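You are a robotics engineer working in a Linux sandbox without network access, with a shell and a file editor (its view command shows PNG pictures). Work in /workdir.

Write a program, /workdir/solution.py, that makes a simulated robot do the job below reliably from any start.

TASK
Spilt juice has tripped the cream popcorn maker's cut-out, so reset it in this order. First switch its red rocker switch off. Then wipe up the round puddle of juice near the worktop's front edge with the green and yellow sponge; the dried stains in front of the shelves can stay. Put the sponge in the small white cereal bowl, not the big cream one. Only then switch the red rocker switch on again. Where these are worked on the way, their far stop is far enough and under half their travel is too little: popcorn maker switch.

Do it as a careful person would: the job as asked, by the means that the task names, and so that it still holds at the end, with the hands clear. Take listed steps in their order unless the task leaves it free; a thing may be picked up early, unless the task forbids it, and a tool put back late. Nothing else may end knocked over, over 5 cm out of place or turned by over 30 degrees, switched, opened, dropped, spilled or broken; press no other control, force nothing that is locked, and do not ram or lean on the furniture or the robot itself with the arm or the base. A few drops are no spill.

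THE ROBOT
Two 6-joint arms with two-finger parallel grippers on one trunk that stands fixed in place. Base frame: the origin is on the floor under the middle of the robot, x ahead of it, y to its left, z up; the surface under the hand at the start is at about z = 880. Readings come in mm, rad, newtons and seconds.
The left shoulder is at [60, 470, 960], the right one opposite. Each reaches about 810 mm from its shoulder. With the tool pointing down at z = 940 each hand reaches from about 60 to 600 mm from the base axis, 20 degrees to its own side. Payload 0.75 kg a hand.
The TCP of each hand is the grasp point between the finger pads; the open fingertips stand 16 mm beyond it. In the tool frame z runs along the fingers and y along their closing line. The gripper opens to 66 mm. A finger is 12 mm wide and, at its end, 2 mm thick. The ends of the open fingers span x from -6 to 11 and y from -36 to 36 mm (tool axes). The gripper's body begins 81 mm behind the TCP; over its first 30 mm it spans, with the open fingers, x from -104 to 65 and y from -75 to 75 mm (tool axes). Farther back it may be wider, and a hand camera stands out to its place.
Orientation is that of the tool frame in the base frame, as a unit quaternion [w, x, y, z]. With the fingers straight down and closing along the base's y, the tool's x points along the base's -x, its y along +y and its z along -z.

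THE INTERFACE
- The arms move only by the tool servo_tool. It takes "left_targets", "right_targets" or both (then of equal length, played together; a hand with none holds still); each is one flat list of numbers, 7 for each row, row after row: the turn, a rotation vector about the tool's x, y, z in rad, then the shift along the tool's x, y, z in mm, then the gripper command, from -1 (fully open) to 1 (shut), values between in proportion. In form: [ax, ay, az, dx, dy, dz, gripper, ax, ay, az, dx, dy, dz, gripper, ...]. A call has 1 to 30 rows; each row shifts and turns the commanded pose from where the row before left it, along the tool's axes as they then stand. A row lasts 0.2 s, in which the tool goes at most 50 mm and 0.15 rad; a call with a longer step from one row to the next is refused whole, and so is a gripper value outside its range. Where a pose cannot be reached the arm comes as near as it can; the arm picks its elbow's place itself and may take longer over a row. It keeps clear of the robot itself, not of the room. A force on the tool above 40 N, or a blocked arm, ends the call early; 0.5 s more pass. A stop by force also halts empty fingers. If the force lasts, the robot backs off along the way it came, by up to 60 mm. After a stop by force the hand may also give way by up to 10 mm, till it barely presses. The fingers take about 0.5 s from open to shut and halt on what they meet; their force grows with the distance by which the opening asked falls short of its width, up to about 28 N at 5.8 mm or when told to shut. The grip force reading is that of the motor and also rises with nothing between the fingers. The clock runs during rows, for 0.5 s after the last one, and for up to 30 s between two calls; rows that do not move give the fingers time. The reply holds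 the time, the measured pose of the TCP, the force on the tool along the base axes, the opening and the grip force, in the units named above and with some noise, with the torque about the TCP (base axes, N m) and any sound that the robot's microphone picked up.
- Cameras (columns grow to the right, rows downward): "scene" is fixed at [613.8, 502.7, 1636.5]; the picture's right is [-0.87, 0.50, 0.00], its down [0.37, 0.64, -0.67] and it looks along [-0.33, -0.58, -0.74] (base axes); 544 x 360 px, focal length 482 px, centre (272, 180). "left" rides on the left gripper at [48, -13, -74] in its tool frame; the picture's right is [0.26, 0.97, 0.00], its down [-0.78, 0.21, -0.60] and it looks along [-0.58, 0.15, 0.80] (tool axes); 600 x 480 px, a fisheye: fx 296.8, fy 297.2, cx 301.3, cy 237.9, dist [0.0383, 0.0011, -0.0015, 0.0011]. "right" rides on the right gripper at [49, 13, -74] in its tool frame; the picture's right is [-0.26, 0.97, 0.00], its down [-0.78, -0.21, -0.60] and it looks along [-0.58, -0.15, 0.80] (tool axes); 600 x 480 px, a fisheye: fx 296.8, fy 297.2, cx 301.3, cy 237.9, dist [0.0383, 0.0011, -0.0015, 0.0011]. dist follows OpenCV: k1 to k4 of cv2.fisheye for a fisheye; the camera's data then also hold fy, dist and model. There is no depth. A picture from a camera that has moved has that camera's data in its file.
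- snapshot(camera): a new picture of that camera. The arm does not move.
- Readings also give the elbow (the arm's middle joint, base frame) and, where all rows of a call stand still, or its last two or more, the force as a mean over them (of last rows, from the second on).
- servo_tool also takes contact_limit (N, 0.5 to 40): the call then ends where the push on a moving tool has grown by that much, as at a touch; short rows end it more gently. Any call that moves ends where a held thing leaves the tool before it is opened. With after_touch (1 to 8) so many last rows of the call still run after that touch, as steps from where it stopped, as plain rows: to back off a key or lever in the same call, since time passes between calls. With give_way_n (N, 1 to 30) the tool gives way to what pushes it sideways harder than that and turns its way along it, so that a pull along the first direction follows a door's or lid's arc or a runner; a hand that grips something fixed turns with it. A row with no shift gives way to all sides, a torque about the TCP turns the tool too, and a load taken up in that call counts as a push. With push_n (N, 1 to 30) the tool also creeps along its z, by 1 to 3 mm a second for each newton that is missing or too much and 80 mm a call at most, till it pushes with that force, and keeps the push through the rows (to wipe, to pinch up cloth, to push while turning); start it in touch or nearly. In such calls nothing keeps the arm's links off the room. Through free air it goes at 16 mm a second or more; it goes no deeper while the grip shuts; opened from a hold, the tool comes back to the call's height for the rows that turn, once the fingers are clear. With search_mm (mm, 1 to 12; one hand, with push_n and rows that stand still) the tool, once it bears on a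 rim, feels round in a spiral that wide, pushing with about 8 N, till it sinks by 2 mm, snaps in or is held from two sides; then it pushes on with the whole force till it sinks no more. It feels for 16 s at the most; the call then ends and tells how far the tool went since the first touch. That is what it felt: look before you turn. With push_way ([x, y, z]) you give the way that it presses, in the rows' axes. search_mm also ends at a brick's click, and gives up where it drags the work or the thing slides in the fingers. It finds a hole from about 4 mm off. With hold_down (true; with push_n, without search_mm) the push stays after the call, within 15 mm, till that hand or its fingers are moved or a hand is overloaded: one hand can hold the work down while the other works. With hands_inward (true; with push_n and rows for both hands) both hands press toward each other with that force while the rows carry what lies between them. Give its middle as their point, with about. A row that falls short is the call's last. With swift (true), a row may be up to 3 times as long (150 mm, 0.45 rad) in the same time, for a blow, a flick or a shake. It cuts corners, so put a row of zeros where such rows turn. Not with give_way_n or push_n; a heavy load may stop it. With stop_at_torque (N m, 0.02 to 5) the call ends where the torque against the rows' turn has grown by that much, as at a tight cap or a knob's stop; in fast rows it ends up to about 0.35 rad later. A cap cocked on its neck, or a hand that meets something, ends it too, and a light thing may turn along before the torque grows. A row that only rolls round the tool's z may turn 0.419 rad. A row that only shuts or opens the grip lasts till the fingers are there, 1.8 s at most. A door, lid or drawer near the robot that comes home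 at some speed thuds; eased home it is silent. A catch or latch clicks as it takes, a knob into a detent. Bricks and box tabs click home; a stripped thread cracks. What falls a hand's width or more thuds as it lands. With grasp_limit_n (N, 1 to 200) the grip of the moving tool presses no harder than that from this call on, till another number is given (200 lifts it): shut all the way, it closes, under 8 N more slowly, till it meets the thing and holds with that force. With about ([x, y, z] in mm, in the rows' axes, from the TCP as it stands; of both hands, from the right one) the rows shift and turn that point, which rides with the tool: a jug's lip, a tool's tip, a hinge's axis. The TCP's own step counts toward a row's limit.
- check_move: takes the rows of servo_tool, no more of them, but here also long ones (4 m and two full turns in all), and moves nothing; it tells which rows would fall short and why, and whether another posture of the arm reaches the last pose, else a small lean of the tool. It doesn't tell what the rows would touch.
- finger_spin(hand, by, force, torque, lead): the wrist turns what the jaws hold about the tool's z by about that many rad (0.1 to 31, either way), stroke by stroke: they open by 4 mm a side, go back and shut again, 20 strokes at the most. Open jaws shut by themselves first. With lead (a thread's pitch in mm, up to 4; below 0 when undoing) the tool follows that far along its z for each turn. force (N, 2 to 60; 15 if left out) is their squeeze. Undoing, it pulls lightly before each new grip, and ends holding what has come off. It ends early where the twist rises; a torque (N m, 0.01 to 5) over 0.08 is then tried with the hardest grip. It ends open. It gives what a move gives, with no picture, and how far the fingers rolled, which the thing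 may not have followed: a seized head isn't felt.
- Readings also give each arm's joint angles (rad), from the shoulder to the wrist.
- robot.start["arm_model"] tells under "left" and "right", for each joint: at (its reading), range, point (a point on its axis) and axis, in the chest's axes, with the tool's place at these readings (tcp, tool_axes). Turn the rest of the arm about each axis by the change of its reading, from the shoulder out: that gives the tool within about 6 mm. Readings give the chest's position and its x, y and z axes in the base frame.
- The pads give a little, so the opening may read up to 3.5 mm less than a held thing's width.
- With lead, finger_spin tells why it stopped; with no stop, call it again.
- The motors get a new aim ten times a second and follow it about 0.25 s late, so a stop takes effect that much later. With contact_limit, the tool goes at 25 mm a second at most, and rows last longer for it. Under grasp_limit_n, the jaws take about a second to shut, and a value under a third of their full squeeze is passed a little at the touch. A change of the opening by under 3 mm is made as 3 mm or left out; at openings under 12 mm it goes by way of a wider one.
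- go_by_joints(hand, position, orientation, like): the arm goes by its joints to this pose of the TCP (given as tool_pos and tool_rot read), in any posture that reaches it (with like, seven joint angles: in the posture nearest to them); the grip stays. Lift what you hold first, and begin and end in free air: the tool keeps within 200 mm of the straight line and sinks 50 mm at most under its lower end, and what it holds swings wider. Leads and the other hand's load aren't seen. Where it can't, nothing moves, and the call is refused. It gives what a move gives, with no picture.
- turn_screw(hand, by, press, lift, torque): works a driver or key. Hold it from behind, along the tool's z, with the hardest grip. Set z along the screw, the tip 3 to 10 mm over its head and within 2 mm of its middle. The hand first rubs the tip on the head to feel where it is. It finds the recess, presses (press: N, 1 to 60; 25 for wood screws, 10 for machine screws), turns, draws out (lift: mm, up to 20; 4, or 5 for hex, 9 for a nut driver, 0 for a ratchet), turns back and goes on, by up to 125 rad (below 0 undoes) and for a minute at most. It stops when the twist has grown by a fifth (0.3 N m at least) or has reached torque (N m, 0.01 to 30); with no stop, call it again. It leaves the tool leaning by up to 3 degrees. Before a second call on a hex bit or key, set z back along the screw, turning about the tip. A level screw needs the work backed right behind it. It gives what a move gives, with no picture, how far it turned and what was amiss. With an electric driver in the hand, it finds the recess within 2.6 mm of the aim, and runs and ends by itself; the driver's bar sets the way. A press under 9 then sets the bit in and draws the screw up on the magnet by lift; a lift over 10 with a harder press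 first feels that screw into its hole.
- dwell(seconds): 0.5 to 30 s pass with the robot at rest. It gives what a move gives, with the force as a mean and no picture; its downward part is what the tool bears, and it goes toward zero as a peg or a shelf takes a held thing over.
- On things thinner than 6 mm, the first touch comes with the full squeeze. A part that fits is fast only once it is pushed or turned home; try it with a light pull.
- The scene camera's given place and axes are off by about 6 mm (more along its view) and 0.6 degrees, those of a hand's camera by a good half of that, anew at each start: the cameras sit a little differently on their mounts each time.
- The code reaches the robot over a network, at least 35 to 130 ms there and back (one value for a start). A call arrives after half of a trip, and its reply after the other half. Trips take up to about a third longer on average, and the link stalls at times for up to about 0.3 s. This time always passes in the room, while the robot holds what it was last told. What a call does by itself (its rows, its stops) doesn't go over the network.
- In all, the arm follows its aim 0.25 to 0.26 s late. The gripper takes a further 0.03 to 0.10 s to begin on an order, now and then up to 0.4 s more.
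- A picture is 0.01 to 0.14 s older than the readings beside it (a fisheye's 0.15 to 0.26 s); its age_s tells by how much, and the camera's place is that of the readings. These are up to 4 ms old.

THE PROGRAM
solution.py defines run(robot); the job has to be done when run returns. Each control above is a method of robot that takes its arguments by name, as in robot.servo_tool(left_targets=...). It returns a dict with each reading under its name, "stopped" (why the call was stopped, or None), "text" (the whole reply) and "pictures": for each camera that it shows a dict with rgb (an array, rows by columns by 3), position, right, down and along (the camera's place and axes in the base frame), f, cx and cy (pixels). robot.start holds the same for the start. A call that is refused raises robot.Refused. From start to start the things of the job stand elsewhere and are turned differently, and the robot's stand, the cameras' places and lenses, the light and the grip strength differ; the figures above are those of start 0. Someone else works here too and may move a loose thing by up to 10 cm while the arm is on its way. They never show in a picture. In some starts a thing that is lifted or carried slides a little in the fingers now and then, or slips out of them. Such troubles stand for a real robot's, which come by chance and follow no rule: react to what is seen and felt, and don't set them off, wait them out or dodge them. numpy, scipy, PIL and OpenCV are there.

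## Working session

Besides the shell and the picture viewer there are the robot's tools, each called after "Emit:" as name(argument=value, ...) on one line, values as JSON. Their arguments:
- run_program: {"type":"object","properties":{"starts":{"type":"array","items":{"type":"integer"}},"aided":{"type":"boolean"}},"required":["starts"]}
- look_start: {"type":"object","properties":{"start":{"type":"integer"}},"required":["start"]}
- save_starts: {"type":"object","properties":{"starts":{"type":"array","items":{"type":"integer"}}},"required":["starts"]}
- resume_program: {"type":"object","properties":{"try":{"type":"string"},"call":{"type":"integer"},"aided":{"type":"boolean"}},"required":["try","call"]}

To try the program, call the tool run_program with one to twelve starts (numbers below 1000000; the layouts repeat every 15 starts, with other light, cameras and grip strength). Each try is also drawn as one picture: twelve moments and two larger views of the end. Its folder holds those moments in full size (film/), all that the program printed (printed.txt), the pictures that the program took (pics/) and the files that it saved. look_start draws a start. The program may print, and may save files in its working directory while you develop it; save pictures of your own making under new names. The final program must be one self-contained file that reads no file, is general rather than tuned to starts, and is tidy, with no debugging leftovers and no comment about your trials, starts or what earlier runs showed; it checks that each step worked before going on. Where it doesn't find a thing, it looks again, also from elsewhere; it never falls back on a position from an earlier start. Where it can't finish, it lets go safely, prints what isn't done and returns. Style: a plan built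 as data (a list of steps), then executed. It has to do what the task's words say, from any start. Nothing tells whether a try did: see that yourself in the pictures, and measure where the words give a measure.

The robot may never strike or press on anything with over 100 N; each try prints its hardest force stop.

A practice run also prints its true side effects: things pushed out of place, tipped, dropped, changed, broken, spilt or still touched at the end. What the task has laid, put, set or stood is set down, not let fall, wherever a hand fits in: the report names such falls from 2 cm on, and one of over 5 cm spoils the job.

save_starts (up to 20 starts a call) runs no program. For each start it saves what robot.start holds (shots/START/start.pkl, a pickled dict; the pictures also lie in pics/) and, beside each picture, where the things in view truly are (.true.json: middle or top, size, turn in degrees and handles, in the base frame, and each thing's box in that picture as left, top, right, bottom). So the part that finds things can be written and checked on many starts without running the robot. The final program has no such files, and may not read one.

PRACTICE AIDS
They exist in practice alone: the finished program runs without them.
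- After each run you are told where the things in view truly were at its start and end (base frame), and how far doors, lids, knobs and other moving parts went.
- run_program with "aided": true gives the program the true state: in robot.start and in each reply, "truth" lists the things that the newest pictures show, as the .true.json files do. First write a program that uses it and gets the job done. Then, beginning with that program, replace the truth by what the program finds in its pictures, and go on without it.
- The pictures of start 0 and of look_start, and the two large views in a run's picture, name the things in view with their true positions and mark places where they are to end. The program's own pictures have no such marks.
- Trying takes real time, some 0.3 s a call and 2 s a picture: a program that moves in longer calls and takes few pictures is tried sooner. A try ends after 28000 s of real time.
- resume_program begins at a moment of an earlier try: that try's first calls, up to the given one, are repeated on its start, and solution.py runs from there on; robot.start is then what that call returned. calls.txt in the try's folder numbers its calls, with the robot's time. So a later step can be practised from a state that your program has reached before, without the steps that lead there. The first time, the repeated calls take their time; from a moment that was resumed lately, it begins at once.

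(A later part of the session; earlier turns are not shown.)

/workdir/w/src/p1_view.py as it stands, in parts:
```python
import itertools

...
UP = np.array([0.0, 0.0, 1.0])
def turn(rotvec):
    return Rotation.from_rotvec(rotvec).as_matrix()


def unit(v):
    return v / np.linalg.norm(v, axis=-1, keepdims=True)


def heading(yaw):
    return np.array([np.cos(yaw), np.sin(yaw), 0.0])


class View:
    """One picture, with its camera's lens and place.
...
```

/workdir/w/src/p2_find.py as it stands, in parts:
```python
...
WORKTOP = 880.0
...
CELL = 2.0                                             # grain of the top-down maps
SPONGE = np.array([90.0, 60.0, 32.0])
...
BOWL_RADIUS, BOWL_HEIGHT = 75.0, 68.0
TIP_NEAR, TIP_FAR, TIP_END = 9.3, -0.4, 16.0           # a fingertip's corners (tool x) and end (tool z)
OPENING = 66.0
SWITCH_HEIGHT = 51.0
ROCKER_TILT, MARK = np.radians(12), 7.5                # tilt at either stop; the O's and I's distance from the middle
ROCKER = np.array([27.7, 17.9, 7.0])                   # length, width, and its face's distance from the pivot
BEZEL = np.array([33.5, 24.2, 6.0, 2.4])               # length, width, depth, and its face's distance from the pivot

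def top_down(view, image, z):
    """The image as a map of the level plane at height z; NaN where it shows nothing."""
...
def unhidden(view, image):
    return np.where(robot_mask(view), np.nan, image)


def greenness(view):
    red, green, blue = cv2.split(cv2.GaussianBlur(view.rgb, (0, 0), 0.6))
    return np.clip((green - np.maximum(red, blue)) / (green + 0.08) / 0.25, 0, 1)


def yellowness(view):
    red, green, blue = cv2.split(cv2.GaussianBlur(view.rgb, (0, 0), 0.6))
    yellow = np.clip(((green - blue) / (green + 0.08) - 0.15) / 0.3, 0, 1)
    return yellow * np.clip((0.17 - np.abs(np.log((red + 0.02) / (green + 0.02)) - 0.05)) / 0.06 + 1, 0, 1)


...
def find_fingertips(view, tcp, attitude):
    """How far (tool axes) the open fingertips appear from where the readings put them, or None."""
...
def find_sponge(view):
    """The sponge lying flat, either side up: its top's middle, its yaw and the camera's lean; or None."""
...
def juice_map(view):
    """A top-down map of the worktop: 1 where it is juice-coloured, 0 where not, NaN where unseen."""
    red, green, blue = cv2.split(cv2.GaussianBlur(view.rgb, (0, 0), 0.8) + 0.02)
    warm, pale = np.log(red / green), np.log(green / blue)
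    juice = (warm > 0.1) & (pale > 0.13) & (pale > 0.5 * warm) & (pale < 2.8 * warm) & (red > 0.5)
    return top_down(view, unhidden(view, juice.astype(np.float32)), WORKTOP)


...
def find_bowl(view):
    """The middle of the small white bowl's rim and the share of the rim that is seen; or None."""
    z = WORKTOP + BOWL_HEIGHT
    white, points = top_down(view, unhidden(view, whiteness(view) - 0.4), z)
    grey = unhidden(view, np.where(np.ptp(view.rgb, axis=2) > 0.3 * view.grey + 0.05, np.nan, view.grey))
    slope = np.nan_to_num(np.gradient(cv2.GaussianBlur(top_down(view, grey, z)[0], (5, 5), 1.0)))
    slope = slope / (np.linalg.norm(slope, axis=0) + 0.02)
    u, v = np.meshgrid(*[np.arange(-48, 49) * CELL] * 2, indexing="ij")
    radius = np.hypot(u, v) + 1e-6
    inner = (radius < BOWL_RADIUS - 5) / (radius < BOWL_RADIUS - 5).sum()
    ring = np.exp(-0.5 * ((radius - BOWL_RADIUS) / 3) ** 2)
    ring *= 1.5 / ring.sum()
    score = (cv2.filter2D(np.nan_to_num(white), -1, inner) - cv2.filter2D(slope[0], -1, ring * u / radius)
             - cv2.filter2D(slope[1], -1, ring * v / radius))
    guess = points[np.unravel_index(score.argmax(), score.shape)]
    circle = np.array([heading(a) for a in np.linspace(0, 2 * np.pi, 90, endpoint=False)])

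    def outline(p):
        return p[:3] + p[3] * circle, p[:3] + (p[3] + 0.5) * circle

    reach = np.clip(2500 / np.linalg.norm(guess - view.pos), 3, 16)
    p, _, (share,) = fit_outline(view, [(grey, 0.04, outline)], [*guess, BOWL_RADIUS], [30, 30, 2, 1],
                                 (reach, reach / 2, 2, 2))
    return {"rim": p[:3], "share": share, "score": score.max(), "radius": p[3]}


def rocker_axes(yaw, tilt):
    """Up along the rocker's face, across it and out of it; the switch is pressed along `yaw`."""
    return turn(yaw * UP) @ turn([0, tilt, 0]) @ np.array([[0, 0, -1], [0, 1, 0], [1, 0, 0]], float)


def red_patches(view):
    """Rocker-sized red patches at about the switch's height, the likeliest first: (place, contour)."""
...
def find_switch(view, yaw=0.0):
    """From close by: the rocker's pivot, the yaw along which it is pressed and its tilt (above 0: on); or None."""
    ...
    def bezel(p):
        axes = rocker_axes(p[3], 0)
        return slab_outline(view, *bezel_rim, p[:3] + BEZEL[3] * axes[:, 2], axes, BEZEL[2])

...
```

```bash
cd /workdir/w; python3 - <<'E'
s=open('src/p2_find.py').read()
s=s.replace("[33.5, 24.2, 6.0, 2.4]","[34.8, 24.6, 8.0, 3.2]").replace("p[:3] + BEZEL[3] * axes[:, 2], axes, BEZEL[2])","p[:3] + axes @ [1.0, 0, BEZEL[3]], axes, BEZEL[2])")
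s=s.replace('''    return {"rim": p[:3], "share": share, "score": score.max(), "radius": p[3]}
''','''    sure = share > 0.7 or (share > 0.45 and score.max() > 0.7)
    return {"rim": p[:3], "share": share} if sure and abs(p[3] - BOWL_RADIUS) < 7 else None
''')
open('src/p2_find.py','w').write(s)
E
cat > src/p3_arm.py <<'E'


# --------------------------------------------------------------------------- the arms

OPEN, SHUT = -1.0, 1.0
WRIST = 200.0                                          # from the wrist's centre to the TCP
STRETCH = 598.0                                        # the farthest that the wrist is sent from the shoulder
PADS = np.array([4.5, 0.0, 4.0])                       # middle of the part of the pads that holds the sponge
HAND = np.array([                                      # the hand as balls: x, y, z, radius (tool frame)
    [4, 35, 8, 8], [4, -35, 8, 8], [4, 42, -15, 15], [4, -42, -15, 15],
    [14, 48, -42, 17], [14, -48, -42, 17], [-8, 48, -42, 17], [-8, -48, -42, 17],
    [0, 48, -95, 34], [0, -48, -95, 34], [0, 0, -100, 38], [0, 0, -150, 38], [0, 0, -200, 45],
    [52, 0, -76, 20], [-88, 0, -120, 36]], float)


class Setback(Exception):
    """Something went wrong that another try may put right."""


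def attitude(yaw, tilt):
    """The fingers pointing down, then swung by `tilt` toward the heading `yaw`; they close across it."""
    return turn(yaw * UP) @ turn([0, -tilt, 0]) @ np.diag([-1.0, 1.0, -1.0])


def wrapped(angle):
    return (angle + np.pi) % (2 * np.pi) - np.pi


def clearance(balls, posts):
    """The least gap between balls (x, y, z, radius) and upright posts (x, y, top, radius)."""
    balls, posts = np.asarray(balls)[:, None], np.asarray(posts)[None]
    aside = np.linalg.norm(balls[..., :2] - posts[..., :2], axis=2) - posts[..., 3]
    above = balls[..., 2] - posts[..., 2]
    apart = np.hypot(np.maximum(aside, 0), np.maximum(above, 0)) + np.minimum(np.maximum(aside, above), 0)
    return (apart - balls[..., 3]).min()


def hand_balls(tcp, axes):
    return np.c_[tcp + HAND[:, :3] @ axes.T, HAND[:, 3]]


class Arm:
    """One arm with its gripper and camera. Moves go from the measured pose, so each mends the last one's error."""

    def __init__(self, robot, side):
        self.robot, self.side = robot, side
        self.sign = 1.0 if side == "left" else -1.0
        self.shoulder = np.array(robot.start["arm_model"][side]["point"][1]) + robot.start["chest position"]
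        self.grip = OPEN
        self.mount_error = None                        # of the camera, in the tool frame
        self.lean = np.eye(3)                          # takes the hand's true attitude to the one read
        self.hold = None                               # yaw and tilt with which the sponge is held
        self._read(robot.start)

    def _read(self, reply):
        self.tcp = np.array(reply[f"{self.side}_tool_pos"], float)
        self.axes = Rotation.from_quat(np.roll(reply[f"{self.side}_tool_rot"], -1)).as_matrix()
        self.gap = reply[f"{self.side}_finger_gap"]

    def bearing(self, place):
        return np.arctan2(place[1] - self.shoulder[1], place[0] - self.shoulder[0])

    def spare_reach(self, tcp, axes):
        return STRETCH - np.linalg.norm(tcp - WRIST * axes[:, 2] - self.shoulder)

    def within_reach(self, tcp, axes):
        """The TCP drawn back, at the same height, as far as the arm needs."""
        wrist = tcp - WRIST * axes[:, 2] - self.shoulder
        beyond = np.hypot(*wrist[:2]) - np.sqrt(STRETCH ** 2 - wrist[2] ** 2)
        return tcp - max(beyond, 0) * unit(wrist * [1, 1, 0])

    def send(self, rows, **options):
        """Plays the rows; returns the reply of the call that ended them."""
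        for first in range(0, len(rows), 30):
            flat = [float(value) for row in rows[first:first + 30] for value in (*row, self.grip)]
            reply = self.robot.servo_tool(**{f"{self.side}_targets": flat}, **options)
            self._read(reply)
            if reply["stopped"]:
                break
        if self.hold and self.gap < 20:
            self.hold = None
            raise Setback("the sponge slipped out of the fingers")
        if reply["stopped"] and "contact_limit" not in options:
            raise Setback(f"the {self.side} arm was stopped: {reply['stopped']}")
        return reply

    def move(self, tcp, axes=None, pace=28.0, **options):
        """Goes in a straight line, at most `pace` mm a row, with a soft start and end."""
        axes = self.axes if axes is None else axes
        shift = self.within_reach(np.asarray(tcp, float), axes) - self.tcp
        twist = Rotation.from_matrix(self.axes.T @ axes).as_rotvec()
        count = int(np.ceil(max(np.linalg.norm(shift) / pace, np.linalg.norm(twist) / 0.11, 1)))
        shares = np.r_[0.5, np.ones(count - 1), 0.5] / count if count > 1 else [1.0]
        done = np.cumsum(shares) - shares
        return self.send([[*(twist * share), *((self.axes @ turn(twist * before)).T @ shift * share)]
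                          for share, before in zip(shares, done)], **options)

    def settle(self, tcp, axes, within=3.0, **options):
        """Moves, and moves again while the soft joints leave the tool off its aim."""
        for _ in range(4):
            self.move(tcp, axes, **options)
            if np.linalg.norm(self.within_reach(tcp, axes) - self.tcp) < within:
                return

    def set_grip(self, grip):
        self.grip = grip
        self.send([np.zeros(6)] * 3)

    def look(self):
        """A picture from the hand's camera, placed by where the fingertips truly are."""
        self._read(self.robot.dwell(seconds=0.5))
        view = View(self.robot.snapshot(camera=self.side)["pictures"][self.side])
        if self.mount_error is None and self.gap > OPENING - 1:
            self.mount_error = find_fingertips(view, self.tcp, self.axes)
        if self.mount_error is not None:
            view.pos = view.pos - self.axes @ self.mount_error
        view.hinge, view.doubt = self.tcp, 0.06
        return view

    def point_at(self, place, distance, yaw, tilt):
        axes = attitude(yaw, tilt)
        self.move(place - distance * axes[:, 2], axes)

    def park(self):
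        """Goes up and back to the arm's own side, looking at the middle of the worktop."""
        if self.tcp[2] < WORKTOP + 130:
            self.move([*self.tcp[:2], WORKTOP + 150])
        axes = attitude(-self.sign * np.radians(35), np.radians(25))
        if self.sign * self.tcp[1] > 400:
            lane = attitude(0.0, np.radians(10))
            self.move([220, self.tcp[1], WORKTOP + 240], lane)
            self.move([220, self.sign * 340, WORKTOP + 240], lane)
        self.move([290, self.sign * 240, WORKTOP + 240], axes)
E
cat > src/p4_job.py <<'E'


# --------------------------------------------------------------------------- the job

HOLD_HEIGHT = 23.0                                     # of the pads' middle over the sponge's underside
WIPE_RADIUS = 24.0
BOWL_REST = 20.0                                       # height of the sponge's underside as it lies in the bowl
TILTS = np.radians(np.arange(0, 51, 5))
ENOUGH = 25.0                                          # more room or spare reach than this is no better


def holding_pose(bottom, yaw, tilt):
    """The TCP and true attitude of a hand that holds the sponge with its underside's middle at `bottom`."""
    axes = attitude(yaw, tilt)
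    return bottom + HOLD_HEIGHT * UP - axes @ PADS, axes


def on_worktop(place, height=0.0):
    return np.array([place[0], place[1], WORKTOP + height])


class Job:
    """What is known of the worktop, and the steps of the job with their checks."""

    def __init__(self, robot):
        self.robot = robot
        self.right, self.left = Arm(robot, "right"), Arm(robot, "left")
        self.arms = (self.right, self.left)
        self.switch = self.sponge = self.puddle = self.bowl = None
        self.juice = None

    # ---- looking

    def scene(self):
        return View(self.robot.snapshot(camera="scene")["pictures"]["scene"])

    def views(self, arms):
        """Pictures from the fixed camera and these hands; if more are asked for, from other places too."""
        yield self.scene()
        for arm in arms:
            yield arm.look()
        for x, y in ((380, 40), (520, 140), (330, 230)):
            for arm in arms:
                if not arm.hold and not self.other(arm).hold:
                    place = on_worktop([x, arm.sign * y])
                    arm.point_at(place, 270, 0.6 * arm.bearing(place), np.radians(25 + (x - 380) / 10))
                    view = arm.look()
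                    arm.park()
                    yield view

    def search(self, name, finder, arms):
        found = next(filter(None, map(finder, self.views(arms))), None)
        if found is None:
            raise Setback(f"the {name} is not to be seen")
        return found

    def other(self, arm):
        return self.left if arm is self.right else self.right

    def look_round(self):
        for arm in self.arms:
            arm.park()
        self.switch = self.search("switch", lambda view: view.dist is not None and rough_switch(view), [self.right])
        self.sponge = self.search("sponge", find_sponge, self.arms)
        self.bowl = self.search("cereal bowl", find_bowl, self.arms[::-1])
        puddles = [p for p in map(find_puddle, [self.scene(), self.right.look(), self.left.look()]) if p]
        self.puddle = max(puddles, key=lambda p: p["whole"]) if puddles else self.search("puddle", find_puddle, self.arms)
        self.juice = self.puddle["middle"]

    def all_found(self):
        return all(arm.mount_error is not None for arm in self.arms)

    # ---- room for the hand

    def posts(self, bowl=True):
        """What stands on the worktop, as upright posts (x, y, top, radius)."""
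        maker = self.switch["pivot"] + 73 * heading(self.switch["yaw"])
        posts = [[*maker[:2], WORKTOP + 300, 75], [maker[0], maker[1] + 70, WORKTOP + 300, 50],
                 [maker[0] - 180, maker[1] - 310, WORKTOP + 400, 80]]
        return posts + [[*self.bowl["rim"][:2], WORKTOP + BOWL_HEIGHT, BOWL_RADIUS]] * bowl

    def ease(self, arm, bottom, yaw, tilt, play=0.0, rise=40.0, bowl=True):
        """How easily the arm holds the sponge so, `play` to any side and `rise` higher; below 0 it can't."""
        tcp, axes = holding_pose(bottom, yaw, tilt)
        balls = np.r_[hand_balls(tcp, axes), [[*(bottom + 16 * UP + s * heading(yaw)), 30] for s in (-18, 18)]]
        room = clearance(balls, self.posts(bowl)) - play
        reach = arm.spare_reach(tcp + rise * UP, axes) - play
        twist = abs(wrapped(yaw - arm.bearing(bottom)))
        return min(room, ENOUGH) + min(reach, ENOUGH) + 3 * min(room, reach, 0) - ENOUGH - 4 * twist ** 2 - 12 * tilt

    def best_yaw(self, arm, bottom, tilt, yaws=None, **options):
        yaws = arm.bearing(bottom) + np.radians(np.arange(-75, 76, 15)) if yaws is None else yaws
        return max((self.ease(arm, bottom, yaw, tilt, **options), yaw) for yaw in yaws)

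    def at_sponge(self, arm, tilt):
        return self.best_yaw(arm, on_worktop(self.sponge["top"]), tilt, self.sponge["yaw"] + np.array([0, np.pi]))

    def at_juice(self, arm, tilt):
        return self.best_yaw(arm, on_worktop(self.juice), tilt, play=WIPE_RADIUS, rise=10)

    def at_bowl(self, arm, tilt):
        return self.best_yaw(arm, on_worktop(self.bowl["rim"], BOWL_REST), tilt, rise=25, bowl=False)

    # ---- the switch

    def see_switch(self):
        found = find_switch(self.right.look(), self.switch["yaw"])
        self.switch = found or self.switch
        return found

    def press_pose(self, on, back, swing, tilt):
        """The TCP, true attitude and way of a press on the rocker's raised end, `back` mm short of it."""
        end = 1 if on else -1
        face = rocker_axes(self.switch["yaw"], -end * ROCKER_TILT)
        way = heading(self.switch["yaw"]) * np.cos(0.25) + end * UP * np.sin(0.25)
        axes = attitude(self.switch["yaw"] + swing, tilt)
        spot = self.switch["pivot"] + face @ [end * 9.8, 0, ROCKER[2]]
        return spot - back * way - axes @ [TIP_FAR, 0, TIP_END], axes, way

    def press_stance(self, on):
        """The swing and tilt of the hand that leave most room in front of the switch."""
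        posts = self.posts()[2:] + ([] if on else [[*self.sponge["top"][:2], WORKTOP + SPONGE[2], 45]])

        def merit(stance):
            tcp, axes, _ = self.press_pose(on, 15, *stance)
            room = min(clearance(hand_balls(tcp, axes)[2:], posts), 15)
            return room + min(self.right.spare_reach(tcp, axes), 0) - 15 * abs(stance[0]) - 20 * abs(stance[1] - np.radians(62 if on else 52))

        return max(itertools.product(np.radians([0, -15, 15, -30, 30]), np.radians([42, 47, 52, 57, 62])), key=merit)

    def face_switch(self, on):
        """Brings the open hand to some 10 cm before the switch, with the switch in its camera's view."""
        arm = self.right
        arm.set_grip(OPEN)
        for _ in range(2):
            tcp, axes, _ = self.press_pose(on, 0, 0, np.radians(50))
            arm.settle(tcp - 100 * heading(self.switch["yaw"]) + 75 * UP, axes, within=10)
            if self.see_switch():
                return
            arm.park()
            self.switch = self.search("switch", lambda view: view.dist is not None and rough_switch(view), [arm])
        raise Setback("the switch can't be made out from close by")

    def work_switch(self, on):
        arm = self.right
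        self.face_switch(on)
        if (self.switch["tilt"] > 0) == on:
            return
        stance = self.press_stance(on)
        for back, above in ((50, 30), (28, 0), (18, 0), (11, 0), (6, 0)):
            tcp, axes, way = self.press_pose(on, back, *stance)
            arm.move(tcp + above * UP, self.switch["lean"] @ axes, pace=15)
            before = self.switch["pivot"]
            if not self.see_switch() or np.linalg.norm(self.switch["pivot"] - before) > 10 + back / 2:
                raise Setback("the switch is no longer where it was")
        spot, axes, way = self.press_pose(on, 0, *stance)
        arm.set_grip(SHUT)
        for _ in range(16):
            depth = (arm.tcp - spot) @ way
            aside = spot + depth * way - arm.tcp
            if depth > 9 or "click" in str(arm.move(arm.tcp + 2 * way + 0.7 * aside).get("heard")):
                break
        arm.move(spot - 35 * way + 10 * UP, pace=15)

    def switch_is(self, on):
        self.face_switch(on)
        return (self.switch["tilt"] > 0) == on

    # ---- the sponge

    def sight_sponge(self, arm):
        found = find_sponge(arm.look())
        if found is None:
            raise Setback("the sponge is no longer under the hand")
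        moved = np.linalg.norm((found["top"] - self.sponge["top"])[:2])
        self.sponge, arm.lean = found, found["lean"]
        return moved

    def grasp_pose(self, yaw, tilt):
        yaw += wrapped(2 * (self.sponge["yaw"] - yaw)) / 2
        return (*holding_pose(self.sponge["top"] - SPONGE[2] * UP, yaw, tilt), yaw)

    def pick_up(self, arm, tilt):
        """Lowers the open fingers round the sponge, which leaves them only 3 mm a side, and lifts it."""
        self.other(arm).park()
        arm.set_grip(OPEN)
        for _ in range(4):
            yaw = self.at_sponge(arm, tilt)[1]
            tcp, axes, yaw = self.grasp_pose(yaw, tilt)
            arm.settle(tcp + 90 * UP - 25 * heading(yaw), arm.lean @ axes, within=10)
            if self.sight_sponge(arm) < 30:
                break
        height = 55.0
        for _ in range(14):
            tcp, axes, yaw = self.grasp_pose(yaw, tilt)
            arm.move(tcp + height * UP, arm.lean @ axes, pace=10)
            if self.sight_sponge(arm) > 20:
                raise Setback("the sponge was moved")
            tcp, axes, yaw = self.grasp_pose(yaw, tilt)
            off = arm.tcp - tcp
            twist = Rotation.from_matrix(arm.axes.T @ arm.lean @ axes).magnitude()
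            if off[2] < 33 and abs(off @ axes[:, 1]) < 1.2 and np.hypot(*off[:2]) < 5 and twist < 0.05:
                break
            height = max(height - 9, 28)
        else:
            raise Setback("the fingers won't line up with the sponge")
        for height in (21, 14, 7, 0):
            arm.move(tcp + height * UP, arm.lean @ axes)
        if arm.tcp[2] > tcp[2] + 7:
            raise Setback("a finger came down on the sponge")
        arm.set_grip(SHUT)
        if not 40 < arm.gap < SPONGE[1] + 2:
            raise Setback("the fingers did not close on the sponge's sides")
        arm.hold = (yaw, tilt)
        arm.move(arm.tcp + 25 * UP, pace=10)

    def carry(self, arm, bottom, yaw, least=20.0):
        """Takes the held sponge over `bottom`, no higher than the things on the way need."""
        first, tilt = arm.hold
        bearing = arm.bearing(bottom)
        swing = wrapped(yaw - bearing) - wrapped(first - bearing)
        start = arm.tcp + attitude(first, tilt) @ PADS

        def room(height):
            poses = [holding_pose(on_worktop(start + s * (bottom - start), height), first + s * swing, tilt)
                     for s in np.linspace(0, 1, 12)]
            return min(clearance(np.r_[hand_balls(*pose), [[*(pose[0] - 12 * UP), 15]]], self.posts()[3:]) for pose in poses)

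        height = least if least > BOWL_HEIGHT or room(least) > 20 else BOWL_HEIGHT + 20
        tcp, axes = holding_pose(on_worktop(bottom, height), yaw, tilt)
        if arm.tcp[2] < tcp[2] - 8:
            arm.move([*arm.tcp[:2], tcp[2]], pace=15)
        arm.settle(tcp, arm.lean @ axes, within=5, pace=20)
        arm.hold = (yaw, tilt)

    def set_down(self, arm, bottom):
        """Lowers the held sponge till it rests at about `bottom`, opens and lifts the hand off it."""
        tcp, axes = holding_pose(bottom, *arm.hold)
        arm.settle(tcp + 15 * UP, arm.lean @ axes, within=4, pace=10)
        for _ in range(3):
            arm.move(tcp - 4 * UP, pace=4, contact_limit=6)
            if arm.tcp[2] < tcp[2] + 8:
                break
        self.sponge = {"top": bottom + SPONGE[2] * UP, "yaw": arm.hold[0]}
        self.let_go(arm)

    def let_go(self, arm):
        arm.hold = None
        arm.set_grip(OPEN)
        arm.move(arm.tcp + 45 * UP, pace=8)

    def pass_over(self, giver, use):
        """Lays the held sponge where the other hand can take it for its use."""
        taker, tilt = self.other(giver), giver.hold[1]
        uses = [(use(taker, t)[0], t) for t in TILTS]
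        uses = sorted(uses, reverse=True)[:3]

        def merit(option):
            bottom, yaw = option
            if self.juice is not None and np.linalg.norm((bottom - self.juice)[:2]) < 95:
                return -np.inf
            taking = max(min(self.best_yaw(taker, bottom, t, [yaw, yaw + np.pi], rise=60)[0], ease) for ease, t in uses)
            giving = self.ease(giver, bottom, yaw, tilt)
            return min(giving, taking) + 0.2 * (giving + taking)

        spots = [on_worktop([self.puddle["middle"][0] + x, y]) for x in range(-60, 91, 30) for y in range(-120, 121, 30)]
        bottom, yaw = max(itertools.product(spots, -giver.sign * np.radians([0, 30, 60, 90, 120])), key=merit)
        self.carry(giver, bottom, yaw)
        self.set_down(giver, bottom)
        giver.park()

    def fetch_sponge(self, use):
        """Gets the sponge into the hand that is best placed for `use`; returns that arm."""
        for _ in range(2):
            holder = next((arm for arm in self.arms if arm.hold), None)
            if holder and use(holder, holder.hold[1])[0] > 0:
                return holder
            best = max(self.arms, key=lambda arm: max(use(arm, tilt)[0] for tilt in TILTS))
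            if holder is best:
                return holder
            if holder:
                self.pass_over(holder, use)
            self.sponge = self.search("sponge", find_sponge, self.arms)
            ease, arm, tilt = max(((min(self.at_sponge(arm, tilt)[0], use(arm, tilt)[0]), arm, tilt)
                                   for arm in self.arms for tilt in TILTS), key=lambda option: option[0])
            if ease < -15:
                _, arm, tilt = max(((self.at_sponge(arm, tilt)[0], arm, tilt)
                                    for arm in self.arms for tilt in TILTS[3:]), key=lambda option: option[0])
            self.pick_up(arm, tilt)
            if ease >= -15:
                return arm
        raise Setback("no hand can take the sponge there")

    # ---- wiping

    def wipe(self):
        arm = self.fetch_sponge(self.at_juice)
        middle = on_worktop(self.juice)
        self.carry(arm, middle, self.at_juice(arm, arm.hold[1])[1])
        tcp, axes = holding_pose(middle, *arm.hold)
        arm.move(tcp, arm.lean @ axes, pace=8)
        angles = np.arange(0, 6 * np.pi + 0.01, np.pi / 6)
        radii = WIPE_RADIUS * np.minimum(np.minimum(angles, angles[::-1]) / (np.pi / 2), 1)
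        path = np.array([radius * heading(angle) for radius, angle in zip(radii, angles)])
        rows = [np.r_[0, 0, 0, step @ arm.axes] for step in np.diff(path, axis=0)]
        arm.send([np.zeros(6)] * 4 + rows, push_n=5, push_way=[float(v) for v in -UP @ arm.axes])
        arm.settle(tcp + 25 * UP, arm.lean @ axes, within=8, pace=12)

    def worktop_is_dry(self):
        """Looks where the puddle was; what is left of it becomes the next aim."""
        arm = next((arm for arm in self.arms if arm.hold), None)
        if arm:
            aside = on_worktop(self.puddle["middle"] + [-30, arm.sign * 150, 0])
            self.carry(arm, aside, arm.hold[0])
        for view in self.views(self.arms):
            juice, points = juice_map(view)
            near = np.linalg.norm((points - self.puddle["middle"])[..., :2], axis=2) < self.puddle["radius"] + 25
            wet = cv2.morphologyEx((near & (juice > 0.5)).astype(np.uint8), cv2.MORPH_OPEN, np.ones((2, 2))) > 0
            if wet.sum() * CELL ** 2 > 20:
                self.juice = points[wet].mean(axis=0)
                return False
            if view.dist is not None and np.isnan(juice[near]).mean() < 0.05:
                self.juice = None
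                return True
        self.juice = None
        return True

    # ---- the bowl

    def put_in_bowl(self):
        self.bowl = self.search("cereal bowl", find_bowl, self.arms[::-1])
        arm = self.fetch_sponge(self.at_bowl)
        for _ in range(4):
            rim = self.bowl["rim"]
            self.carry(arm, rim, self.at_bowl(arm, arm.hold[1])[1], least=BOWL_HEIGHT + 18)
            self.bowl = find_bowl(arm.look()) or self.search("cereal bowl", find_bowl, [self.other(arm)])
            if np.linalg.norm((self.bowl["rim"] - rim)[:2]) < 20:
                break
        self.set_down(arm, on_worktop(self.bowl["rim"], BOWL_REST))

    def sponge_is_in_bowl(self):
        for arm in self.arms:
            arm.park()
        for view in self.views(self.arms[::-1]):
            colour, points = top_down(view, unhidden(view, np.maximum(greenness(view), yellowness(view))),
                                      WORKTOP + BOWL_REST + SPONGE[2])
            inside = np.linalg.norm((points - self.bowl["rim"])[..., :2], axis=2) < BOWL_RADIUS
            if np.isnan(colour[inside]).mean() < 0.2:
                return np.nansum(colour[inside]) * CELL ** 2 > 0.6 * SPONGE[0] * SPONGE[1]
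        return False

    # ---- starting afresh, and ending

    def recover(self):
        for arm in self.arms:
            if not arm.hold:
                arm.set_grip(OPEN)
                arm.park()

    def clear_hands(self):
        for arm in self.arms:
            if arm.hold:
                self.set_down(arm, on_worktop(arm.tcp))
            arm.set_grip(OPEN)
            arm.park()


def rough_switch(view):
    patches = red_patches(view)
    return patches and {"pivot": on_worktop(patches[0][0], SWITCH_HEIGHT) + [ROCKER[2], 0, 0], "yaw": 0.0}
E
cat > src/p5_plan.py <<'E'


# --------------------------------------------------------------------------- the plan

Step = namedtuple("Step", "name act check arguments tries")

PLAN = [
    Step("find the switch, the puddle, the sponge and the bowl", Job.look_round, Job.all_found, (), 3),
    Step("switch the popcorn maker off", Job.work_switch, Job.switch_is, (False,), 5),
    Step("wipe up the puddle", Job.wipe, Job.worktop_is_dry, (), 8),
    Step("put the sponge in the cereal bowl", Job.put_in_bowl, Job.sponge_is_in_bowl, (), 8),
    Step("switch the popcorn maker on", Job.work_switch, Job.switch_is, (True,), 5),
]


def carry_out(job, step):
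    """Does one step till its check holds; tells whether it did."""
    troubled = False
    for _ in range(step.tries):
        try:
            if troubled:
                job.recover()
            step.act(job, *step.arguments)
            if step.check(job, *step.arguments):
                return True
            print(f"{step.name}: not done yet")
            troubled = False
        except (Setback, job.robot.Refused) as trouble:
            print(f"{step.name}: {trouble}")
            troubled = True
    return False


def run(robot):
    job = Job(robot)
    for number, step in enumerate(PLAN):
        if not carry_out(job, step):
            print("Not done: " + "; ".join(left.name for left in PLAN[number:]))
            break
        print(f"{step.name}: done")
    job.clear_hands()
E
sed -i 's/^import itertools$/import itertools\nfrom collections import namedtuple/' src/p1_view.py
cat > src/dev.py <<'E'


# DEV ONLY
import pickle as _pk, functools as _ft
np.set_printoptions(precision=1, suppress=True, linewidth=200)
_S = {'n': 0, 'truth': {}, 'clock': 0}
class _Rob:
    def __init__(s, r): s.r = r; s.start = r.start; s.Refused = r.Refused; s._t(r.start)
    def _t(s, x):
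        for t in x.get('truth') or []: _S['truth'][t['name']] = t
        _S['clock'] = x.get('clock', _S['clock']); return x
    def snapshot(s, camera):
        x = s._t(s.r.snapshot(camera=camera)); _S['pic'] = x['pictures'][camera]; _S['n'] += 1
        if camera == 'scene': _pk.dump(dict(cam=_S['pic'], side='scene', truth=dict(_S['truth'])), open('v%03d.pkl' % _S['n'], 'wb'))
        return x
    def dwell(s, **k): return s._t(s.r.dwell(**k))
    def servo_tool(s, **k):
        x = s._t(s.r.servo_tool(**k)); sd = 'left' if 'left_targets' in k else 'right'
        o = {a: b for a, b in k.items() if 'targets' not in a and a != 'push_way'}
        print('      mv %.0f' % x['clock'], sd[0], len(k[sd + '_targets']) // 7, np.array(x[sd + '_tool_pos']), 'F', np.array(x[sd + '_contact_force']), 'gap', x[sd + '_finger_gap'], o or '', x['stopped'] or '', ('HEARD ' + str(x['heard'])) if x.get('heard') else '')
        return x
_look = Arm.look
def _look2(self):
    v = _look(self)
    _pk.dump(dict(cam=_S['pic'], side=self.side, p=self.tcp, R=self.axes, gap=self.gap, mount=self.mount_error, truth=dict(_S['truth']), hold=self.hold), open('v%03d.pkl' % _S['n'], 'wb'))
    return v
Arm.look = _look2
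def _fmt(r):
    if isinstance(r, dict):
        return ' '.join('%s=%s' % (k, np.degrees(Rotation.from_matrix(v).as_rotvec())[:2] if k == 'lean' else round(float(np.degrees(v)), 1) if k in ('yaw', 'tilt') else v if isinstance(v, np.ndarray) else round(float(v), 2)) for k, v in r.items())
    return str(r)
def _wrapf(name, tname):
    f = globals()[name]
    def g(view, *a, **k):
        r = f(view, *a, **k); t = _S['truth'].get(tname, {})
        print('   v%03d' % _S['n'], 'scene' if view.dist is None else 'hand', name, _fmt(r), '| true', t.get('pivot', t.get('centre', '')), t.get('now', ''))
        return r
    globals()[name] = g
for _n, _t in (('find_switch', 'popcorn maker switch'), ('rough_switch', 'popcorn maker switch'), ('find_sponge', 'sponge'), ('find_bowl', 'cereal bowl'), ('find_puddle', ''), ('find_fingertips', '')): _wrapf(_n, _t)
def _wrapm(name):
    f = getattr(Job, name)
    def g(self, *a, **k):
        print(' >', name, '%.0fs' % _S['clock'], *[x.side if isinstance(x, Arm) else getattr(x, '__name__', None) or (round(float(np.degrees(x))) if isinstance(x, float) else x) for x in a])
        return f(self, *a, **k)
    setattr(Job, name, g)
for _n in ('pick_up', 'carry', 'set_down', 'pass_over', 'recover'): _wrapm(_n)
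_run = run
def run(robot):
    _run(_Rob(robot))
E
cat > build.sh <<'E'
#!/bin/bash
cd /workdir/w/src; cat p[0-9]_*.py > ../../solution.py; for f in "$@"; do cat $f.py >> ../../solution.py; done; python3 -m py_compile ../../solution.py && wc -l ../../solution.py
E
chmod +x build.sh; ./build.sh dev
```

```text
1005 ../../solution.py
```

Emit:
run_program(starts=[0], aided=true)

```text
start 0: the program ran to its end; ended at 279 s after 253 calls; force stops 0; side effects: sponge was laid on the spill, not wiped over it; picture: runs/006_start0/film.png
truly, at the start (base frame, mm): popcorn maker switch middle [572.0, -110.0, 932.0], turned to 12.0 degrees (shut -12.0, open 12.0); sponge middle [431.0, -191.0, 896.0]; cereal bowl middle [465.0, 167.0, 914.0], turned -119.0 degrees; dispenser knob middle [418.0, -406.0, 1031.0], turned to -0.0 degrees (shut 0.0, open 360.0); dispenser lid middle [470.0, -420.0, 1259.0], turned -105.0 degrees; cereal dispenser middle [480.0, -423.0, 1060.0], turned -105.0 degrees; popcorn maker hood middle [650.0, -69.0, 1117.0], turned 180.0 degrees; jar lid middle [550.0, 320.0, 972.0], turned -80.0 degrees; popcorn maker middle [648.0, -110.0, 971.0], turned 180.0 degrees; popping corn jar middle [550.0, 320.0, 927.0], turned -80.0 degrees
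truly, at the end (base frame, mm): popcorn maker switch middle [579.0, -115.0, 931.0], turned to -12.0 degrees (shut -12.0, open 12.0); sponge middle [410.0, -153.0, 896.0]; cereal bowl middle [465.0, 167.0, 914.0], turned -119.0 degrees; dispenser knob middle [418.0, -406.0, 1031.0], turned to -0.0 degrees (shut 0.0, open 360.0); cereal dispenser middle [480.0, -423.0, 1060.0], turned -105.0 degrees; jar lid middle [550.0, 320.0, 972.0], turned -80.0 degrees; popping corn jar middle [550.0, 320.0, 927.0], turned -80.0 degrees; popcorn maker hood middle [656.0, -71.0, 1117.0], turned -178.0 degrees; popcorn maker middle [656.0, -112.0, 971.0], turned -178.0 degrees
truly, parts that move: popcorn maker switch turns from -12 (shut) to 12 (open) degrees: 12 at the start, -12 to 12 on the way, -12 at the end; dispenser knob turns from 0 (shut) to 360 (open) degrees: -0 at the start, -0 to -0 on the way, -0 at the end; dial turns from 0 (shut) to 355 (open) degrees: 0 at the start, 0 to 0 on the way, 0 at the end
 F [0.8 0.  5. ] gap 66.0   
      mv 239 r 1 [ 415.2 -152.2  909.3] F [1.8 2.  5.4] gap 66.0   
      mv 242 r 3 [ 415.  -151.5  909.1] F [4.4 4.6 8.6] gap 16.6   
wipe up the puddle: the fingers did not close on the sponge's sides
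 > recover 242s
      mv 244 r 3 [ 414.5 -151.8  908.3] F [2.8 1.6 5.8] gap 66.0   
      mv 245 r 6 [ 415.8 -149.5 1010.2] F [-0.1 -0.7 -7.8] gap 66.0   
      mv 248 r 8 [ 287.2 -243.4 1129.3] F [9.5 7.9 8.9] gap 66.0   
      mv 249 l 3 [ 289.3  239.6 1117.6] F [ 1.1 -0.7  0.1] gap 66.0   
      mv 250 l 1 [ 289.5  240.1 1117.7] F [-3.8  5.4 -9.5] gap 66.0   
   v053 scene find_sponge top=[ 413.2 -151.6  913.5] yaw=28.5 lean=[-0.1  0. ] share=1.0 | true [411.0, -154.0, 896.0] 
 > pick_up 250s right 5
      mv 251 l 1 [ 289.1  240.3 1120.3] F [ -4.9   7.6 -10.5] gap 66.0   
      mv 252 r 3 [ 286.7 -243.6 1128.9] F [7. 6. 5.] gap 66.0   
      mv 255 r 8 [ 393.  -159.6 1007.3] F [-12.  -11.5  -5.4] gap 66.0   
   v054 hand find_sponge top=[ 411.8 -148.5  919.1] yaw=32.9 lean=[-5.   0.5] share=1.0 | true [411.0, -154.0, 896.0] 
      mv 258 r 6 [ 413.8 -147.6  966.7] F [-12.4 -11.7  -1.6] gap 66.0   
   v055 hand find_sponge top=[ 411.8 -151.8  916.5] yaw=33.1 lean=[-4.6  0.1] share=1.0 | true [411.0, -154.0, 896.0] 
      mv 261 r 1 [ 417.2 -147.7  955.1] F [5.4 7.5 3.9] gap 66.0   
   v056 hand find_sponge top=[ 411.4 -153.1  915.9] yaw=33.3 lean=[-4.1  0.1] share=1.0 | true [411.0, -154.0, 896.0] 
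      mv 263 r 1 [ 414.8 -150.6  944.3] F [ 9.2 10.7  2.9] gap 66.0   
   v057 hand find_sponge top=[ 411.  -153.   915.3] yaw=33.4 lean=[-4.1  0.2] share=1.0 | true [411.0, -154.0, 896.0] 
      mv 266 r 1 [ 414.6 -150.9  932.9] F [9.4 9.1 2.1] gap 66.0   
      mv 267 r 1 [ 414. -151.  927.] F [7.1 5.7 3.5] gap 66.0   
      mv 268 r 1 [ 414.6 -151.   923.5] F [4.1 2.6 3.9] gap 66.0   
      mv 268 r 1 [ 415.5 -150.4  915.4] F [-1.3 -1.5  6.7] gap 66.0   
      mv 271 r 3 [ 415.7 -148.7  914.9] F [-2.7 -3.1  6.9] gap 10.7   
wipe up the puddle: the fingers did not close on the sponge's sides
Not done: wipe up the puddle; put the sponge in the cereal bowl; switch the popcorn maker on
      mv 272 r 3 [ 415.6 -148.8  914.7] F [-2.8 -3.3  4.2] gap 65.8   
      mv 274 r 6 [ 416.6 -149.1 1007.2] F [-0.5  1.2 -7.8] gap 65.5   
      mv 276 r 8 [ 288.3 -241.8 1129. ] F [7.7 6.8 8.7] gap 65.5   
      mv 278 l 3 [ 289.6  239.1 1123.1] F [-0.7  1.2 -0.1] gap 66.0   
      mv 278 l 1 [ 290.4  240.1 1121.1] F [ 2.6 -5.6  8.5] gap 66.0
```

```bash
cd /workdir/w; cat build.sh; wc -l src/*; cat src/p1_view.py
```

```text
#!/bin/bash
cd /workdir/w/src; cat p[0-9]_*.py > ../../solution.py; for f in "$@"; do cat $f.py >> ../../solution.py; done; python3 -m py_compile ../../solution.py && wc -l ../../solution.py
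   49 src/dev.py
  131 src/p1_view.py
  281 src/p2_find.py
  133 src/p3_arm.py
  370 src/p4_job.py
   41 src/p5_plan.py
 1005 total
import itertools
from collections import namedtuple

import cv2
import numpy as np
from scipy.optimize import least_squares
from scipy.spatial.transform import Rotation

UP = np.array([0.0, 0.0, 1.0])


def turn(rotvec):
    return Rotation.from_rotvec(rotvec).as_matrix()


def unit(v):
    return v / np.linalg.norm(v, axis=-1, keepdims=True)


def heading(yaw):
    return np.array([np.cos(yaw), np.sin(yaw), 0.0])


class View:
    """One picture, with its camera's lens and place.

    The camera may truly be turned about `hinge` by some `doubt` radians.
    """

    def __init__(self, picture):
        self.raw = picture["rgb"].astype(np.float32)
        self.pos = np.array(picture["position"], float)
        axes = np.array([picture["right"], picture["down"], picture["along"]], float).T
        self.axes = Rotation.from_matrix(axes).as_matrix()
        self.focal = np.array([picture["f"], picture.get("fy", picture["f"])])
        self.centre = np.array([picture["cx"], picture["cy"]])
        self.dist = picture["dist"] if picture.get("model") == "fisheye" else None
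        self.hinge, self.doubt = self.pos, 0.003
        self.rgb = self._balanced()
        self.grey = self.rgb.mean(axis=2)

    def _balanced(self):
        """Scales the colours so that the grey worktop reads about (1, 1, 1)."""
        pixels = cv2.blur(self.raw, (5, 5))[::4, ::4].reshape(-1, 3)
        level = pixels.mean(axis=1)
        plain = (level > 0.5 * np.percentile(level, 85)) & (np.ptp(pixels, axis=1) < 0.3 * level)
        return self.raw / np.median(pixels[plain] if plain.any() else pixels + 1, axis=0)

    def _stretch(self, angle):
        return 1 + sum(k * angle ** (2 * i + 2) for i, k in enumerate(self.dist))

    def project(self, points):
        q = (np.asarray(points, float) - self.pos) @ self.axes
        if self.dist is None:
            return q[..., :2] / np.maximum(q[..., 2:], 1e-3) * self.focal + self.centre
        radius = np.maximum(np.linalg.norm(q[..., :2], axis=-1, keepdims=True), 1e-9)
        angle = np.arctan2(radius, q[..., 2:])
        return q[..., :2] / radius * angle * self._stretch(angle) * self.focal + self.centre

    def rays(self, pixels):
        xy = (np.asarray(pixels, float) - self.centre) / self.focal
        radius = np.maximum(np.linalg.norm(xy, axis=-1, keepdims=True), 1e-9)
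        angle = np.arctan(radius)
        if self.dist is not None:
            for _ in range(10):
                angle = radius / self._stretch(angle)
        return np.concatenate([xy / radius * np.sin(angle), np.cos(angle)], axis=-1) @ self.axes.T

    def on_level(self, pixels, z):
        """Where the pixels' rays meet the level plane at height z."""
        rays = self.rays(pixels)
        return self.pos + rays * (z - self.pos[2]) / np.minimum(rays[..., 2:], -1e-3)

    def sample(self, image, pixels):
        """The image's values at these pixels; NaN outside the picture."""
        flat = np.clip(pixels, -1e4, 1e4).astype(np.float32).reshape(-1, pixels.shape[-2], 2)
        values = cv2.remap(image.astype(np.float32), flat, None, cv2.INTER_LINEAR,
                           borderMode=cv2.BORDER_CONSTANT, borderValue=(np.nan,) * 4)
        return values.reshape(pixels.shape[:-1] + image.shape[2:])


def fit_outline(view, parts, start, spread, reaches, spots=None):
    """Fits a model's outlines, and the camera's lean, to the edges in the picture.

    Each part is (image, least step, outline): the image falls off across that
    outline, and outline(parameters) gives points on it and, beside each, a point
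    a little outside. `spots` is (pixels, points(parameters)) for marks already found.
    Returns the parameters, the turn that takes the base frame to what the camera
    makes of it, and the share of each outline that lies on an edge.
    """
    start, spread = np.r_[start, 0.0, 0.0], np.r_[spread, view.doubt, view.doubt]

    def pixels_of(model, p):
        return view.project(view.hinge + (np.array(model(p[:-2])) - view.hinge) @ turn([p[-2], p[-1], 0]).T)

    def misfits(p):
        return [((pixels_of(outline, p)[0] - edges) * normals).sum(axis=1) for outline, edges, normals in found]

    def cost(p):
        off = np.nan_to_num(np.concatenate([[0.0], *misfits(p)])) / slack
        marks = 2 * (pixels_of(spots[1], p) - spots[0]).ravel() if spots else []
        return np.r_[0.5 * np.sign(off) * np.sqrt(np.log1p(off ** 2)), marks, (p - start) / spread]

    best = start
    for reach in reaches:
        found, slack = [], max(0.7, reach / 3)
        for image, least_step, outline in parts if reach else []:
            pixels, beside = pixels_of(outline, best)
            normals = edge_normals(pixels, beside - pixels)
            found.append((outline, nearest_edges(view, image, pixels, normals, reach, least_step), normals))
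        best = least_squares(cost, best, x_scale=spread, max_nfev=25).x
    return best[:-2], turn([best[-2], best[-1], 0]), [float(np.mean(np.abs(m) < 1.5)) for m in misfits(best)]


def nearest_edges(view, image, pixels, normals, reach, least_step):
    """Where the image falls off most within `reach` along each normal; NaN where it doesn't."""
    offsets = np.arange(-reach - 1.5, reach + 1.6, 0.25)
    profile = view.sample(image, pixels[:, None] + normals[:, None] * offsets[:, None])
    fall, offsets = np.nan_to_num(profile[:, :-12] - profile[:, 12:]), offsets[6:-6]
    top, peak = fall.max(axis=1), offsets[fall.argmax(axis=1)]
    weight = np.maximum(fall - 0.6 * top[:, None], 1e-9) * (np.abs(offsets - peak[:, None]) < 2.5)
    shift = np.where(top > least_step, weight @ offsets / weight.sum(axis=1), np.nan)
    return pixels + normals * shift[:, None]


def edge_normals(pixels, outward):
    """Unit normals of a chain of pixels, on the side that `outward` points to."""
    ahead, behind = np.roll(pixels, -1, axis=0) - pixels, pixels - np.roll(pixels, 1, axis=0)
    nearer = np.linalg.norm(ahead, axis=1) < np.linalg.norm(behind, axis=1)
    normals = unit(np.where(nearer[:, None], ahead, behind)[:, ::-1] * [1, -1] + 1e-9)
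    return normals * np.sign((normals * outward).sum(axis=1, keepdims=True))
```

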